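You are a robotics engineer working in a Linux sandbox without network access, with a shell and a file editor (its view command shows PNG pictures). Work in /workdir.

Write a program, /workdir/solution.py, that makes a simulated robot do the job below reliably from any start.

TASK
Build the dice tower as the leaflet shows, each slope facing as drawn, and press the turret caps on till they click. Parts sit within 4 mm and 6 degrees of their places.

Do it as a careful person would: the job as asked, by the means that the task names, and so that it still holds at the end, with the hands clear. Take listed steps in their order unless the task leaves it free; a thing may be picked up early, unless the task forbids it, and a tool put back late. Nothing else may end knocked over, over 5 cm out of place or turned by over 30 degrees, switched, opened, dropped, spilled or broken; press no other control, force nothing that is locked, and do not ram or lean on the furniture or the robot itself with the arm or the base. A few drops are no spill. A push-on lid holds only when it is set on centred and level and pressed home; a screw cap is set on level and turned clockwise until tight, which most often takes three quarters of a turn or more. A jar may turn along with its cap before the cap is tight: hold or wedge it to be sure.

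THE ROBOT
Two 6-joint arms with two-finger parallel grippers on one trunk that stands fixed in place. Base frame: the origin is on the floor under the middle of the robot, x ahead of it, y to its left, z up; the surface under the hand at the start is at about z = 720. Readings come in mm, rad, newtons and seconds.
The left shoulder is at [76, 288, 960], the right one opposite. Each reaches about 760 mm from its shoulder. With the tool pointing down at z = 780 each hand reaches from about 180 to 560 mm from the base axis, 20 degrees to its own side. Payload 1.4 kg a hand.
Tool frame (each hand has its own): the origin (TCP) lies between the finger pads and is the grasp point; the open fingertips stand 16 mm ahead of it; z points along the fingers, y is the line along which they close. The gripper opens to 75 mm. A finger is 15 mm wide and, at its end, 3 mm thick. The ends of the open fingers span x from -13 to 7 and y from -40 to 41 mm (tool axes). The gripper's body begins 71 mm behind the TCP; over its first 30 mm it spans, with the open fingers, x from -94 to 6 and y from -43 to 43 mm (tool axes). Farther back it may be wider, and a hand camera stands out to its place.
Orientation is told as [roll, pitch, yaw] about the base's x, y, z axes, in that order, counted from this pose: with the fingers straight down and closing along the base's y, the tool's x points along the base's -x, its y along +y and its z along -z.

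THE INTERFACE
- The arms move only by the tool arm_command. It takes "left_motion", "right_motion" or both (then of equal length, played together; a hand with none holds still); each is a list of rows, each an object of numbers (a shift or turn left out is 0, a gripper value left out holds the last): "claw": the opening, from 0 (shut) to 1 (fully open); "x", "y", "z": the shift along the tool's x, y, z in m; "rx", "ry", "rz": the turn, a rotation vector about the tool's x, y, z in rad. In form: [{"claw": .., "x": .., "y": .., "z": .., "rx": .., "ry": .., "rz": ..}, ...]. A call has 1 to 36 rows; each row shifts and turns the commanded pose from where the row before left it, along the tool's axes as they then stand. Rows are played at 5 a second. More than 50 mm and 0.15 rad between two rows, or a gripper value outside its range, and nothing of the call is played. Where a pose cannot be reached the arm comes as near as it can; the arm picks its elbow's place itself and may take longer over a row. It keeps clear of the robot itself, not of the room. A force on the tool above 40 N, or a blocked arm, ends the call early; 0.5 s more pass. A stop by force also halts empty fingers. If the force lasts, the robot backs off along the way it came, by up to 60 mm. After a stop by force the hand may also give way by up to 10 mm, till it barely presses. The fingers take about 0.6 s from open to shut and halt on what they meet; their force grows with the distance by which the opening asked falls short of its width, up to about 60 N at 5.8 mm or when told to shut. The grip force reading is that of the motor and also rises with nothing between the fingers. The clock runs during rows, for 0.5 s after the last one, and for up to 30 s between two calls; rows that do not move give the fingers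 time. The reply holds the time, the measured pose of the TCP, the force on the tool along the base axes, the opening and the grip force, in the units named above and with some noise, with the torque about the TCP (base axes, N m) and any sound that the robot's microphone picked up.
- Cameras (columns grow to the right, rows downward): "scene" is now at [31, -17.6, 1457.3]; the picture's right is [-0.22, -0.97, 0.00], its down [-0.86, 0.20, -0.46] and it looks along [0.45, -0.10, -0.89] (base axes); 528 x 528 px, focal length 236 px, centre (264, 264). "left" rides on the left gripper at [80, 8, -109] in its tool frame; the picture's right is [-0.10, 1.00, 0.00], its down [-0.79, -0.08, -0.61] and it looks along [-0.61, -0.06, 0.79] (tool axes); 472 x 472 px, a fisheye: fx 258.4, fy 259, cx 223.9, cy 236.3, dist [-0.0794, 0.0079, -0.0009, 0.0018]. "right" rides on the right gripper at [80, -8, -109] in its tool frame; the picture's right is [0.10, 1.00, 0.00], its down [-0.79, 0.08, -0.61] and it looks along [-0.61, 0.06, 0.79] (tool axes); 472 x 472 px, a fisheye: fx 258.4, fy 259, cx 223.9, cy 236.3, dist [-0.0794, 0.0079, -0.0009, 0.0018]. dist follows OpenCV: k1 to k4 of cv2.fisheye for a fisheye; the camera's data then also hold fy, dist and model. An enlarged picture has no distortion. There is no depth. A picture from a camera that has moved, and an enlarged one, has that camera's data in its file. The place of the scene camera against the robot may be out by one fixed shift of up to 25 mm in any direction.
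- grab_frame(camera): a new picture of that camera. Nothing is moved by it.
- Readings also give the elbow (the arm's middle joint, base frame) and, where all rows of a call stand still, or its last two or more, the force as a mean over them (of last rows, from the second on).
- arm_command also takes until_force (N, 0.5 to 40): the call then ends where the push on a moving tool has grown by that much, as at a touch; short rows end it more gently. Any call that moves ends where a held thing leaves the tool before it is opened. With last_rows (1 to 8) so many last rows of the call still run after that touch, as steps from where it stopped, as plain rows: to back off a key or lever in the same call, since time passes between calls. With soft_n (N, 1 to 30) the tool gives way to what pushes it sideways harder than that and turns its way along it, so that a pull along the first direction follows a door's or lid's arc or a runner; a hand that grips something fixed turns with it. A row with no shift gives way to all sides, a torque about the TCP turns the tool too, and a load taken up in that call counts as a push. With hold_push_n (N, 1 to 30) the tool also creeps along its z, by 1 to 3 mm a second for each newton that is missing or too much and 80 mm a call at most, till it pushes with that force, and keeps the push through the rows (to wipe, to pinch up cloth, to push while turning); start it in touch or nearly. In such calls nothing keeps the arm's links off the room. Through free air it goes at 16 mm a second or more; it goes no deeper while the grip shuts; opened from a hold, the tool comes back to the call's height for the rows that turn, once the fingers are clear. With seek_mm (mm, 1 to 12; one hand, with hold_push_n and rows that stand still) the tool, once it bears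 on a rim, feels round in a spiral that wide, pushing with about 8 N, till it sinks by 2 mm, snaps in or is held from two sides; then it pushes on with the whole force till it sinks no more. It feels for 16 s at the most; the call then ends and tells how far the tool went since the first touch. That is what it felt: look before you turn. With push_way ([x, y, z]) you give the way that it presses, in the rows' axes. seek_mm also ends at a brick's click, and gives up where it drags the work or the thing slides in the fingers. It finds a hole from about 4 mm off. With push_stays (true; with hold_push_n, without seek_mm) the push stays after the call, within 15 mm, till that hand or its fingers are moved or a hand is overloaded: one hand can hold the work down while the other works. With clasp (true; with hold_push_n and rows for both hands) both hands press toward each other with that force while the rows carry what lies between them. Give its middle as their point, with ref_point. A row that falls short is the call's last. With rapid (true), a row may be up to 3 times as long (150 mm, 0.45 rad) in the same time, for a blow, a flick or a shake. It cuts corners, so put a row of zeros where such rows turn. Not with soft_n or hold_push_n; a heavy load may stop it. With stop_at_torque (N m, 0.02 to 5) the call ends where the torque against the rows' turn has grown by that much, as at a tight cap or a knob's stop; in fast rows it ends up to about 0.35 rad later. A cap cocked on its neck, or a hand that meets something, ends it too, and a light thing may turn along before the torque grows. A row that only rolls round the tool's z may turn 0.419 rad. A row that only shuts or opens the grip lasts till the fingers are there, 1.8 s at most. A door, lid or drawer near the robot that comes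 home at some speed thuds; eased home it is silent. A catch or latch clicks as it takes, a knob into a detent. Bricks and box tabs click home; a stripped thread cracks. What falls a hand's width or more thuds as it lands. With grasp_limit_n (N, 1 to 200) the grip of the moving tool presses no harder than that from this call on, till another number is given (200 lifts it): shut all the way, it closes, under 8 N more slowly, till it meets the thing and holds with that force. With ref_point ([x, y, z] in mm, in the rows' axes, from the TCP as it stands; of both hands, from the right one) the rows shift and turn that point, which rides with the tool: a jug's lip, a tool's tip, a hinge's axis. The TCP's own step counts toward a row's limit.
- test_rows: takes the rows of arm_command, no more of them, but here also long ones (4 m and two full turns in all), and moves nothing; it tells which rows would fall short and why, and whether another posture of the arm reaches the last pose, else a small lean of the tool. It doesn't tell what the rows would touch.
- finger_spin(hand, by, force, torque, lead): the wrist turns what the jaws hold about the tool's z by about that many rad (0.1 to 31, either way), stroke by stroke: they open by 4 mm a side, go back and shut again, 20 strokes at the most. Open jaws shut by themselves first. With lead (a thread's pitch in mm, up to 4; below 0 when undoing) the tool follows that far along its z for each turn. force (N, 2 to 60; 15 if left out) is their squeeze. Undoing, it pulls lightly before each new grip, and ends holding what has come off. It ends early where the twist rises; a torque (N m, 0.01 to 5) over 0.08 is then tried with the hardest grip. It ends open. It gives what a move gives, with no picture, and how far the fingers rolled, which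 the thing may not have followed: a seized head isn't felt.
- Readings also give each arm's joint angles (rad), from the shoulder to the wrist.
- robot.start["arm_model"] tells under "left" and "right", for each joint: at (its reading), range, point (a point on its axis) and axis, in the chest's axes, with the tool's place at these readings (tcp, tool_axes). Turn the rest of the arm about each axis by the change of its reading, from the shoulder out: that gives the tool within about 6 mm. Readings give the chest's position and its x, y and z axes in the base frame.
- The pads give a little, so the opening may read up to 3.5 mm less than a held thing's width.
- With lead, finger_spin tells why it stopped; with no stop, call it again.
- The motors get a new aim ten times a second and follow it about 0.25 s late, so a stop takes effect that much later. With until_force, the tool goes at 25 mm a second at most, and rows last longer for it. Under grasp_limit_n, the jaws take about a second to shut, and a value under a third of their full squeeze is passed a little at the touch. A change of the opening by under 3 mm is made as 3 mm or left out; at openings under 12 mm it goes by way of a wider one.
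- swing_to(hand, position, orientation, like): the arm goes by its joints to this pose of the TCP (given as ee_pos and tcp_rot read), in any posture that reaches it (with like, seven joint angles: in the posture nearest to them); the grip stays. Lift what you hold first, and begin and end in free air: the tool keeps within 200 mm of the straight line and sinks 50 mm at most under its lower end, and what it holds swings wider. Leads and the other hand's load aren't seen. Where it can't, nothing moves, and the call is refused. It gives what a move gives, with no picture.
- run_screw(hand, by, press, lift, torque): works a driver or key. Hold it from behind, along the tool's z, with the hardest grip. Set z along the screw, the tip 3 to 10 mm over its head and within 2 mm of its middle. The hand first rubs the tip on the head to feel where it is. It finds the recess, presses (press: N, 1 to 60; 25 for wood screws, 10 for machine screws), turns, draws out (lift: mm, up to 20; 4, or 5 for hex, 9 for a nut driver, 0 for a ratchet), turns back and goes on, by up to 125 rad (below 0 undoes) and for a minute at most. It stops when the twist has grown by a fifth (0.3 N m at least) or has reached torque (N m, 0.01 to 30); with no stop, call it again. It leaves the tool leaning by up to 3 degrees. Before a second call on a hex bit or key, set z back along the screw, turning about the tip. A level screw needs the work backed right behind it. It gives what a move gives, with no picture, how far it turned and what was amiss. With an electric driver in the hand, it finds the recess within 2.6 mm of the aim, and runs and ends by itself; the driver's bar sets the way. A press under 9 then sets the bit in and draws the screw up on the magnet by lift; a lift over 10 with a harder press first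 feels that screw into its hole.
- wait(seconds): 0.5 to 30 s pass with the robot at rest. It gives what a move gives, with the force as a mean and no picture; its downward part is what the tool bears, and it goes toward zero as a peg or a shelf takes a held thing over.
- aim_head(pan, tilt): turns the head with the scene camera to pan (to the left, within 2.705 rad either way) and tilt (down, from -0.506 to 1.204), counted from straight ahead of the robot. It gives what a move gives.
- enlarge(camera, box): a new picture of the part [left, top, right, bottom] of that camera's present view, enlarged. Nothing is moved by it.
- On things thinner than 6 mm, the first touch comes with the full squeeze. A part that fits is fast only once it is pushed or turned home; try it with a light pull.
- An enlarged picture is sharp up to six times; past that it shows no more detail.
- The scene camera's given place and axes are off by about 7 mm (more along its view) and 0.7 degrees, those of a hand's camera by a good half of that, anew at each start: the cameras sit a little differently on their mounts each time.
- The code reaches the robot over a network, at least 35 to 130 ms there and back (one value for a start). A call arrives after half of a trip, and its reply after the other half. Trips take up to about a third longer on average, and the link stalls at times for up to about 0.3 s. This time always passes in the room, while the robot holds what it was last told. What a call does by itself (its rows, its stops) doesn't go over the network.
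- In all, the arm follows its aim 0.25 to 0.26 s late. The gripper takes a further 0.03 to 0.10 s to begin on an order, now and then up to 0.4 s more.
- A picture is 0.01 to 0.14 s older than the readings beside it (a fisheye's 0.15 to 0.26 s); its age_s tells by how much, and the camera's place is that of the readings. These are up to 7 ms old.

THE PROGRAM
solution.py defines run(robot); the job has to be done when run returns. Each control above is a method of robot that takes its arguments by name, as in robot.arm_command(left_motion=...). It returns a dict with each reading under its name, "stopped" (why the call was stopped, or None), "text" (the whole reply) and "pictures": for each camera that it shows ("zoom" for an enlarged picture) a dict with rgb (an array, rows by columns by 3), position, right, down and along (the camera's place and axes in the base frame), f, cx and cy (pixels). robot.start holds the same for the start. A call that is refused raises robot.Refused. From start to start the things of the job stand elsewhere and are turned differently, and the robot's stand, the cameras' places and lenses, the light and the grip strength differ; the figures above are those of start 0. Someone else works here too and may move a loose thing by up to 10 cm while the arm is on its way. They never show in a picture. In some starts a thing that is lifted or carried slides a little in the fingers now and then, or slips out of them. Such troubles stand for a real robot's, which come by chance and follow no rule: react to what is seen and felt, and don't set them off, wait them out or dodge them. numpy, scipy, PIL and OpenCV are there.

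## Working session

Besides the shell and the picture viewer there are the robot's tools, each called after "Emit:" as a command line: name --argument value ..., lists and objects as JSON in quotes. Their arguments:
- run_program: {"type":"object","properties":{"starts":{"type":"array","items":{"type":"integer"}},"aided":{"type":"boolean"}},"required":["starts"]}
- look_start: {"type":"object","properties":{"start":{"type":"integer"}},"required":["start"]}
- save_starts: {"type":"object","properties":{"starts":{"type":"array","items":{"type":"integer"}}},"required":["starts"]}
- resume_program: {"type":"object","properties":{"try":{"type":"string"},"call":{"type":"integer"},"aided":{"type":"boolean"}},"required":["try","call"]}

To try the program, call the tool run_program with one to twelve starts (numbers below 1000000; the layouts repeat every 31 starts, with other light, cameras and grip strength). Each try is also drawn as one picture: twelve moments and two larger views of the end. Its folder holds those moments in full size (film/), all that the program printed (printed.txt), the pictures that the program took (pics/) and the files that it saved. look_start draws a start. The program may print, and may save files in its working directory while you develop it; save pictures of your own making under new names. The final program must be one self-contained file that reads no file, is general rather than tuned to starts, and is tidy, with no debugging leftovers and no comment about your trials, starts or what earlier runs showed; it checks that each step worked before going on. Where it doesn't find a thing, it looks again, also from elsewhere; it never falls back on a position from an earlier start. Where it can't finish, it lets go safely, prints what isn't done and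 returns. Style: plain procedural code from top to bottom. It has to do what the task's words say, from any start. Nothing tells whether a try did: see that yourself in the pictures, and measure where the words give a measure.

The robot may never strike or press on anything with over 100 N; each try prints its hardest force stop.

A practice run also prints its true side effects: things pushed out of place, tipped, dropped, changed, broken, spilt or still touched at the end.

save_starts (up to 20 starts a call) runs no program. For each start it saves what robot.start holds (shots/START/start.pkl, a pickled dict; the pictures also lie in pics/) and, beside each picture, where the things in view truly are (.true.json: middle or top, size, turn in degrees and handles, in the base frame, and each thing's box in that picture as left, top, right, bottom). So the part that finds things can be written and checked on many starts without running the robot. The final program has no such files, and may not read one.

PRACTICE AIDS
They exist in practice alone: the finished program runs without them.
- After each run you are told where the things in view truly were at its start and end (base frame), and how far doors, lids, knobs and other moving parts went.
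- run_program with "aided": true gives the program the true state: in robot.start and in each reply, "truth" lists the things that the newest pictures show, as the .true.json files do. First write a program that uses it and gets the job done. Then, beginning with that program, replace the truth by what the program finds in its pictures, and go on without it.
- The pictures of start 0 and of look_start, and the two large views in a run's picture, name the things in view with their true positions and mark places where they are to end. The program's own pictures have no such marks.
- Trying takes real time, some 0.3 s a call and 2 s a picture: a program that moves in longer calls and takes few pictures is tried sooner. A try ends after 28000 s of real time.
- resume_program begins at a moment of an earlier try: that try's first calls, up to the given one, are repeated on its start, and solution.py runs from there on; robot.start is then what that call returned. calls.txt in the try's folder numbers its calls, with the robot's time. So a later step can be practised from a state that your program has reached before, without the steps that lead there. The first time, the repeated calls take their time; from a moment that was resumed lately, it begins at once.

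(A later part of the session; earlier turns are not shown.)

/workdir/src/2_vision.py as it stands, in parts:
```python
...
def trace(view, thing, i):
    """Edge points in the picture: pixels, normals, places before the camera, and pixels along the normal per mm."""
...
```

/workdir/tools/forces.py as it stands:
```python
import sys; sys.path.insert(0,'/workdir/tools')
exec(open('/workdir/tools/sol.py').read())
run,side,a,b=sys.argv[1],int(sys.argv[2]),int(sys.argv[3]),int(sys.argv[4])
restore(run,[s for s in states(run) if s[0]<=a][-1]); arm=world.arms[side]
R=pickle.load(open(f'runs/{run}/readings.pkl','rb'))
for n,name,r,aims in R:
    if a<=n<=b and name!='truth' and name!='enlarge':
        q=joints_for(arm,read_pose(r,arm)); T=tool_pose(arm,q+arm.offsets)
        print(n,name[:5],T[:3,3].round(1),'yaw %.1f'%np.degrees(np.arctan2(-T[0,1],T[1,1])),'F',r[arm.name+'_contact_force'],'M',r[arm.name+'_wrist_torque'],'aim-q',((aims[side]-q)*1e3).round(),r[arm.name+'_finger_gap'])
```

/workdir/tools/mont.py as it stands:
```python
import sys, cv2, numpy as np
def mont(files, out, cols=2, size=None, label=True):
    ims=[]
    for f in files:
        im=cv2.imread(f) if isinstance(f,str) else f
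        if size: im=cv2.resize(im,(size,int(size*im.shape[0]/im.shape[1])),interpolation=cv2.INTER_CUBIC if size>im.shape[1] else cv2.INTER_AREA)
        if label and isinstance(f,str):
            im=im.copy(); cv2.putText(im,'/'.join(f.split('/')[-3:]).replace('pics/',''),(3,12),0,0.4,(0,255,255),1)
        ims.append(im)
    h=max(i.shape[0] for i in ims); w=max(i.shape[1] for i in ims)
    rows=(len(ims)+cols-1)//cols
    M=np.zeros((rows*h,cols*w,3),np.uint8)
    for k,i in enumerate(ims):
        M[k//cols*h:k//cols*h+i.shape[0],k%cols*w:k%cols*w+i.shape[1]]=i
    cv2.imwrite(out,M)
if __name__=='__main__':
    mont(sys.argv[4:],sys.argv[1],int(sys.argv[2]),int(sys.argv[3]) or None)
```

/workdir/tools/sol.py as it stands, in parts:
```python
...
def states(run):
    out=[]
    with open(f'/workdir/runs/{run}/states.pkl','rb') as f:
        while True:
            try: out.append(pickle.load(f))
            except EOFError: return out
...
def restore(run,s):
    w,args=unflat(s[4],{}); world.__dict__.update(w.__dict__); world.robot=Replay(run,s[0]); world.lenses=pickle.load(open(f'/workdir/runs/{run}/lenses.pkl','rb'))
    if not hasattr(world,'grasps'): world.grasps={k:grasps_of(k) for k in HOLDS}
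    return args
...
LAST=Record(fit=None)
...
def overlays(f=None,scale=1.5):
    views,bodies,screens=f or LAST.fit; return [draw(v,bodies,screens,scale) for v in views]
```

```bash
cd /workdir && cat tools/rp.py; tools/show 023_start65 350 385 220 | grep -v "line_up\|set_fing"; cd tools && python3 rp.py 023_start65:382
```

```text
"""rp.py run:n ... : replays the look whose result line in trace.txt has call number n"""
from sol import *
ims=[]
for item in sys.argv[1:]:
    run,n=item.split(':'); s=[s for s in states(run) if s[0]<int(n) and s[2].startswith('look')][-1]; args=restore(run,s); LAST.all=[]
    try: r=globals()[s[2]](*args)
    except Trouble as e: r=e
    print(item,s[2],r,[[(round(b.agree,2),int(b.count)) for b in f[1]] for f in LAST.all]); ims+=overlays(max(LAST.all,key=lambda f:f[1][-1].agree))
mont(ims,'/workdir/v/a.png',3 if len(ims)!=4 else 2,640)
 353 669.4 = look_at_work 94/371 98/61 84/549 89/264 87/296 92/517 d [-0.7 0.7 -0.5][-0.1 -0.0 4.7] in base [-44.3 47.5 26.9 0.1 -0.5 5.3]
 367 687.0 = look_at_work 93/369 97/35 89/569 93/310 90/365 94/579 d [-0.2 0.1 0.3][-0.0 0.1 0.3] in base [-44.1 47.2 27.6 -0.0 -0.7 -1.2]
 376 697.0 = look_at_work 93/367 100/56 91/581 94/323 89/363 93/588 d [-0.0 0.0 -0.1][0.0 0.1 -0.5] in base [-44.4 47.4 27.5 0.3 -0.2 -1.6]
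 385 706.9 = look_at_work 94/368 96/56 88/569 95/343 86/364 95/591 d [-0.2 0.0 0.2][-0.0 0.1 0.0] in base [-44.3 46.2 25.8 -0.1 -0.1 -1.2]
023_start65:382 look_at_work ([<sol.Record object at 0x7f6d8bbb5860>, <sol.Record object at 0x7f6d8bbb5bd0>, <sol.Record object at 0x7f6d8bbb60a0>], np.float64(0.9251700680272109)) [[(np.float64(0.93), 367), (np.float64(1.0), 56), (np.float64(0.91), 581), (np.float64(0.94), 323), (np.float64(0.89), 363), (np.float64(0.93), 588)]]
```

View /workdir/v/a.png

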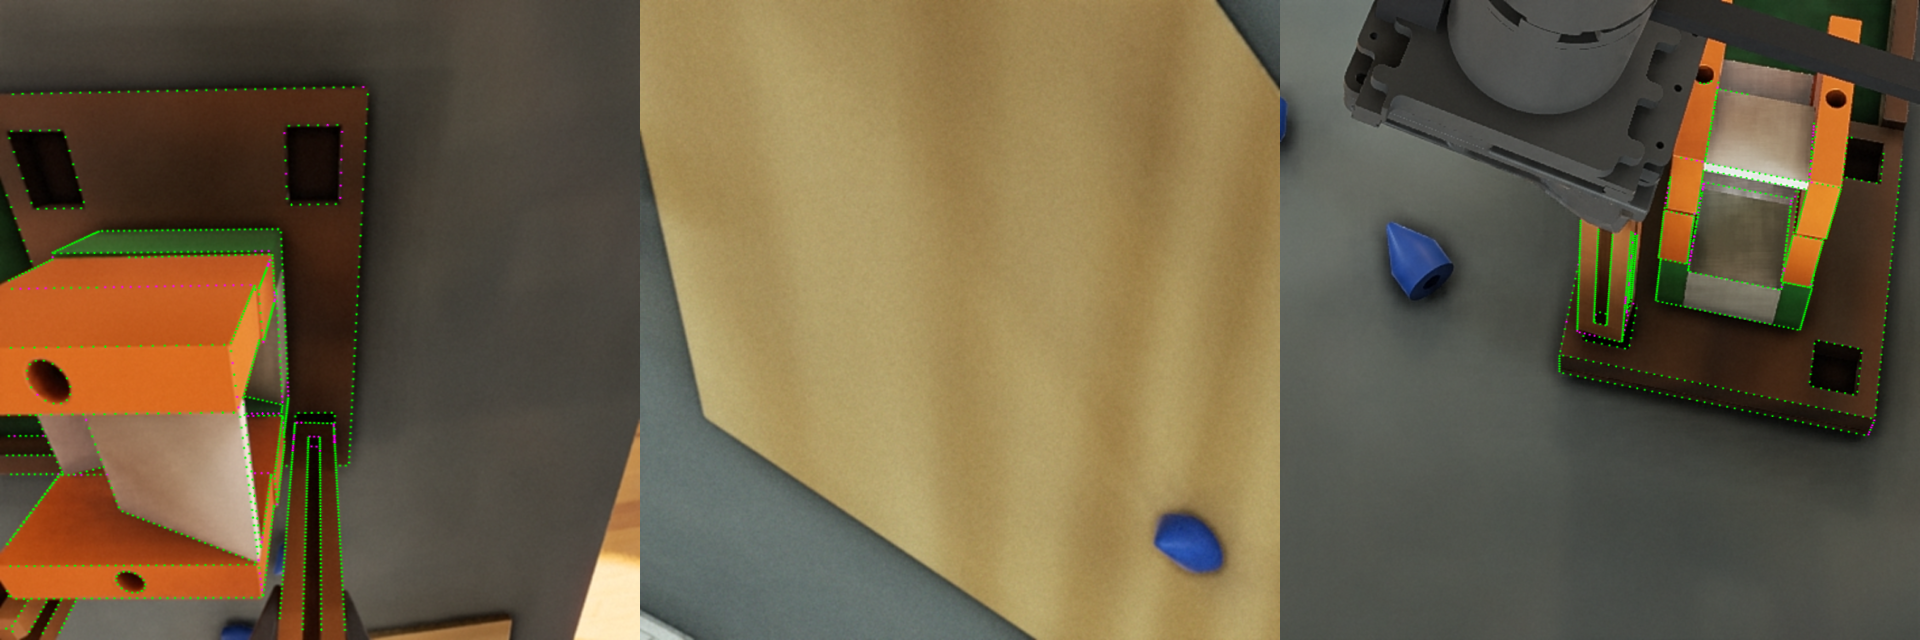

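```bash
cd /workdir && tools/s 023_start68 325 470 | head -50; echo; tools/s 023_start69 310 330; tools/s 023_start71 140 167; tools/s 023_start63 85 101
```

```text
 327 570.7 = line_up 0.52 in 8
 330 570.7 = work 98/332 d [-0.1 0.1 1.3][0.0 -0.0 0.2] in base [46.6 -42.7 29.2 -0.2 -0.3 1.2]
 342 590.1 = line_up 0.80 in 12
 345 590.1 = work 95/384 d [-0.9 0.4 1.6][0.1 -0.0 0.5] in base [45.1 -41.7 29.4 0.1 0.2 0.6]
 351 600.4 = line_up 3.02 in 6
 354 600.4 = work 89/563 d [-0.1 -0.0 1.2][0.2 0.7 -1.4] in base [45.0 -41.2 30.6 -0.1 1.0 -4.7]
 366 619.9 = line_up 2.53 in 12
 369 619.9 = work 84/451 d [-0.0 0.1 -0.4][0.0 -0.1 -0.1] in base [45.9 -41.4 30.3 -0.1 0.8 -3.1]
 381 639.4 = line_up 1.41 in 12
 383 645.3 = jiggle 2.0 1.2 h 21.9 -> 21.8 top 21.8 off [2.3 2.7]
 384 649.2 = jiggle 2.0 1.7 h 21.8 -> 21.8 top 21.8 off [2.3 2.6]
 385 653.2 = jiggle 2.0 2.2 h 21.8 -> 21.8 top 21.8 off [2.0 2.9]
 386 657.2 = jiggle 2.0 2.7 h 21.8 -> 21.8 top 21.8 off [2.7 2.4]
 386 657.2 = enter False h 21.8
 387 658.7 hover_at right step5 15 0.35 
 390 658.7 = work 97/317 d [-0.3 0.1 0.4][0.0 0.0 0.9] in base [46.1 -41.9 36.6 0.2 0.1 0.7]
 402 678.7 = line_up 3.24 in 12
 405 678.7 = work 91/449 d [-0.9 0.1 0.8][-0.0 0.1 0.5] in base [46.7 -44.4 32.4 -1.0 0.6 0.7]
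 417 698.5 = line_up 3.28 in 12
 420 698.5 = work 84/723 d [1.0 -0.1 -2.5][-0.0 -1.0 -1.2] in base [47.9 -43.1 29.8 -1.0 -0.1 -3.3]
 432 718.1 = line_up 1.41 in 12
 435 718.1 = work 79/463 d [-1.8 0.4 0.5][-0.0 0.6 3.0] in base [46.5 -42.5 30.5 -1.3 1.0 2.3]
 447 737.6 = line_up 1.41 in 12
 450 737.6 = work 78/794 d [2.2 -0.8 -1.5][-0.0 -0.7 -3.0] in base [49.1 -41.7 28.8 -1.1 0.2 -3.7]
 462 757.1 = line_up 2.49 in 12
 465 757.1 = work 80/376 d [-4.2 0.6 1.3][0.2 1.9 1.3] in base [45.7 -43.0 30.2 -0.4 2.0 5.3]

 315 585.7 = line_up 0.36 in 9
 318 585.7 = work 87/679 d [-0.1 -0.3 -0.2][-0.1 -0.0 0.5] in base [-44.9 46.9 26.0 0.5 -0.5 89.3]
 320 589.5 = line_up 0.17 in 2
 323 589.5 = work 86/676 d [0.1 -0.0 -0.1][-0.1 0.0 -0.7] in base [-44.1 46.7 25.9 0.3 -0.4 88.9]
 325 596.1 = jiggle 2.0 1.2 h 17.4 -> 16.8 top 16.8 off [1.1 -0.2]
 326 600.1 = jiggle 2.0 1.7 h 16.8 -> 16.9 top 16.9 off [1.1 -0.5]
 327 604.1 = jiggle 2.0 2.2 h 16.9 -> 17.0 top 17.3 off [1.9 -8.6]
 327 604.1 = enter False h 17.0
 328 605.9 hover_at right step4 15 0.35 
 142 299.2 = look_at_part True q 0.91 [1.4 -0.1 0.4][0.3 0.0 -0.2] tilt 0.3
 143 301.5 = line_up 0.84 in 1
 145 304.1 = look_at_part True q 0.81 [0.8 -1.5 -0.2][-0.1 -0.2 -0.2] tilt 0.3
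 146 306.0 = line_up 0.91 in 1
 149 310.2 = find_in_fingers True q 0.81 grip [-4.8 0.8 39.7 -0.8 -149.8 0.7]
 149 310.2 build_in left place[382 -67 744 -13] T[358 -62 777 30] 
 151 317.6 = find_in_fingers True q 0.81 grip [-4.8 0.8 39.9 -0.8 -149.8 0.5]
 151 317.6 post_watch left step0 
 152 325.0 hover_at left step0 122 0.70 
 155 325.0 = work 90/548 d [-0.2 0.1 0.1][0.2 0.0 0.0] in base [0.4 -2.0 172.3 -0.2 -0.4 0.5]
 157 329.8 = line_up 0.77 in 1
 160 329.8 = work 94/547 d [0.0 -0.0 -0.1][0.0 0.1 -0.0] in base [1.2 -0.4 149.6 -0.7 -0.4 0.3]
 161 332.5 = enter True h 119.5
 161 332.5 lower_to left step0 0 
 166 343.4 !! {'stopped': 'stopped in row 4 (left hand): the force on the tool passed its limit at 40 N (the readings are from after the stop); the commanded po
 167 344.2 RAISE lower_to Trouble('the left arm did not get there (stopped in row 4 (left hand): the force on the tool passed its limit at 40 N (the readings ar
 167 344.2 Traceback (most recent call last):
 86 188.1 = line_up 1.08 in 1
 87 190.1 let_go right 55 
 91 195.5 = look_at_part True q 0.89 [0.4 -1.0 -1.8][-0.7 0.6 -0.1] tilt 0.3
 91 195.5 do_step 0
 91 195.5 = plan_hop left grasp[-20 0 26 58] T[373 412 753 30] place[403 -70 744 -20] T[380 -62 777 30] q[0.48 0.56 2.10 0.46 0.52 1.53][-0.89 0.76 1.64 0.28 -0
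 92 202.4 take left ramp@[385 391 720 -61 0] grasp[-20 0 26 58] T[373 412 753 30] 
 95 210.2 = look_at_part True q 0.85 [-0.8 -0.5 -1.5][0.1 0.5 -0.1] tilt 0.5
 95 210.2 = line_up 1.89 in 0
 97 213.4 = look_at_part True q 0.76 [-0.1 0.0 -0.2][-0.1 -0.1 -0.0] tilt 0.4
 98 215.2 = line_up 0.70 in 1
 101 219.4 = find_in_fingers False q 0.76 grip [-4.3 -0.0 40.5 0.0 -150.0 0.0]
 101 219.4 RAISE take Trouble('the ramp does not show in the fingers') 
 101 219.4 Traceback (most recent call last):
```

```bash
cd /workdir && tools/s 023_start68 290 326 200| grep "plan_hop\|post_watch\|hover_at\|find_in"; python3 tools/forces.py 023_start68 1 331 351 | tail -12; python3 tools/forces.py 023_start71 0 161 167; cat > tools/rp.py <<'E'
"""rp.py run:n ... : replays the look whose result line in trace.txt has call number n"""
from sol import *
ims=[]
for item in sys.argv[1:]:
    run,n=item.split(':'); s=[s for s in states(run) if s[0]<int(n) and s[2].startswith(('look','find_in'))][-1]; args=restore(run,s); LAST.all=[]
    try: r=globals()[s[2]](*args)
    except Trouble as e: r=e
    print(item,s[2],r if not isinstance(r,tuple) else r[1],[' '.join('%.0f/%d'%(b.agree*100,b.count) for b in f[1]) for f in LAST.all]); ims+=overlays(max(LAST.all,key=lambda f:f[1][-1].agree))
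mont(ims,'/workdir/v/a.png',3 if len(ims)!=4 else 2,520)
E
cd tools; python3 rp.py 023_start63:101 023_start68:354
```

```text
 295 514.9 = plan_hop right grasp[0 0 130 18] T[305 -416 866 10] place[375 -58 729 -12] T[374 -60 867 9] q[-0.42 0.10 2.17 0.71 -0.06 -0.36][0.62 0.53 1.58 0.91 0.11 0.83]
 306 536.3 = find_in_fingers True q 0.84 grip [21.2 -0.9 135.4 0.2 -170.4 -0.5]
 308 540.7 = find_in_fingers True q 0.84 grip [19.8 -0.4 135.1 -1.0 -171.1 -0.1]
 308 540.7 post_watch right step5 
 310 550.0 hover_at right step5 15 0.35 
337 arm_c [377.  -60.8 881.1] yaw -12.8 F [0.3, 0.4, 0.2] M [0.03, -0.02, -0.01] aim-q [ 3.  4. -5.  2.  1.  9.] 17.2
338 arm_c [376.8 -60.3 881.3] yaw -13.2 F [1.3, -0.7, 0.1] M [-0.05, 0.05, 0.03] aim-q [ 2.  3. -6.  1.  0.  1.] 17.2
339 arm_c [376.9 -60.5 881.2] yaw -13.2 F [-1.2, -0.8, 0.3] M [0.04, -0.03, 0.05] aim-q [ 5.  2. -3. -1.  4.  5.] 17.2
340 arm_c [376.8 -60.2 881.3] yaw -13.3 F [-0.1, -0.3, 2.0] M [0.01, -0.04, 0.0] aim-q [ 2.  3. -6.  2.  2.  5.] 17.2
341 arm_c [377.  -60.5 881.1] yaw -13.3 F [-1.1, 0.3, 0.9] M [0.0, -0.04, -0.02] aim-q [ 5.  3. -4.  0.  6.  6.] 17.2
342 arm_c [377.1 -60.6 881.2] yaw -13.3 F [-0.5, -0.5, 2.3] M [-0.01, -0.01, 0.03] aim-q [ 4.  2. -5.  1.  4.  5.] 17.2
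346 arm_c [377.2 -60.6 881. ] yaw -14.8 F [-1.5, -0.1, 1.3] M [0.0, 0.0, -0.02] aim-q [ 3.  9. -6. -1.  7.  1.] 17.2
347 arm_c [377.2 -60.2 881. ] yaw -15.6 F [-1.9, 0.3, 2.4] M [0.03, -0.01, -0.01] aim-q [ 3.  9. -5. -0.  9.  5.] 17.2
348 arm_c [377.2 -59.  881.1] yaw -16.3 F [-1.0, 0.5, 3.1] M [0.06, 0.04, 0.02] aim-q [ 1.  4.  4. -7. 11.  1.] 17.2
349 arm_c [377.3 -59.1 881. ] yaw -16.7 F [-0.5, -0.5, 3.4] M [0.08, -0.05, 0.0] aim-q [ 4.  9. -4. -0. 15.  3.] 17.2
350 arm_c [377.2 -59.  881. ] yaw -16.9 F [-0.8, 1.0, 4.3] M [0.05, -0.03, 0.04] aim-q [ 4. 12. -6.  2. 17.  7.] 17.2
351 arm_c [377.3 -59.1 881. ] yaw -17.1 F [1.2, 0.8, 4.9] M [0.09, -0.01, 0.01] aim-q [ 4. 11. -4. -0. 17.  4.] 17.2
161 arm_c [361.5 -60.8 896.2] yaw -12.8 F [-0.2, -0.3, -1.1] M [-0.01, 0.04, 0.01] aim-q [ -4.   1. -14.  -1.  -5.  -3.] 57.4
162 arm_c [360.9 -62.6 868.1] yaw -12.9 F [-0.1, 0.2, -0.8] M [-0.02, 0.02, 0.0] aim-q [ -3.  -7.  -2. -12.  -7.   2.] 57.4
163 arm_c [361.  -62.9 840.2] yaw -12.9 F [-0.2, -0.3, 0.2] M [0.0, 0.02, 0.03] aim-q [-3. -4. -7. -6. -6.  2.] 57.4
164 arm_c [361.4 -62.9 811.9] yaw -13.2 F [-0.3, 0.9, -0.7] M [0.0, 0.0, 0.0] aim-q [-3. -6. -5. -5. -5. -3.] 57.4
165 arm_c [361.2 -62.8 783. ] yaw -13.2 F [-0.9, 0.6, -0.6] M [0.0, 0.01, 0.0] aim-q [ -4.  -3. -17.   9.  -6.  -3.] 57.4
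166 arm_c [360.4 -63.7 778.8] yaw -13.0 F [-0.3, 0.8, 3.4] M [-0.14, -0.11, -0.08] aim-q [ -1.   5. -11.  -6.  -5.   2.] 57.4
167 swing [360.5 -63.8 779. ] yaw -13.0 F [-1.4, 1.3, 0.8] M [-0.19, -0.16, -0.02] aim-q [ -1.   5. -10.  -7.  -5.   2.] 57.4
023_start63:101 find_in_fingers False ['41/313', '39/133', '41/339', '40/124', '38/376', '32/120']
023_start68:354 look_at_work 0.8898756660746003 ['84/1017 86/836 86/1004 89/657 90/409 88/432 89/563']
```

View /workdir/v/a.png

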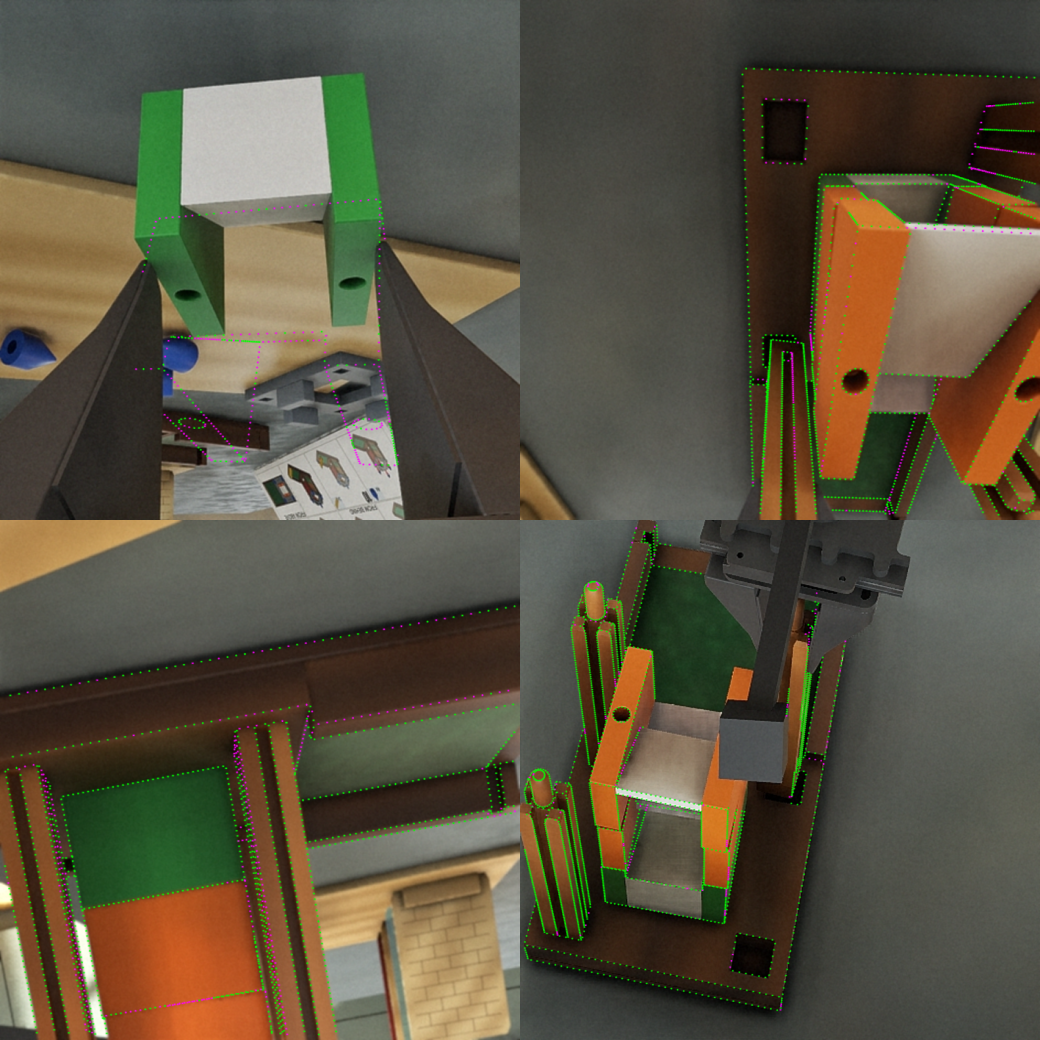

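```bash
cd /workdir; wc -l src/*.py; ls; ls tools; ls runs 2>/dev/null | tail -5
```

```text
   100 src/0_head.py
   223 src/1_parts.py
   212 src/2_vision.py
   283 src/3_find.py
   237 src/4_arm.py
   151 src/5_room.py
   122 src/6_look.py
   196 src/7_plan.py
   212 src/8_track.py
   499 src/9_job.py
  2235 total
dev
pics
runs
shots
solution.py
src
start0
tools
v
body.py
build.py
cal.py
caps.py
dry.py
dry2.py
dry3.py
ed.py
fence.py
forces.py
ins.py
lg.py
m1.py
m2.py
m3.py
m4.py
m5.py
m6.py
meas.py
mont.py
names.py
rp.py
rp2.py
s
seats.py
show
sol.py
tail.py
top.py
topv.py
tru.py
why.py
023_start68
023_start69
023_start70
023_start71
023_start73
```

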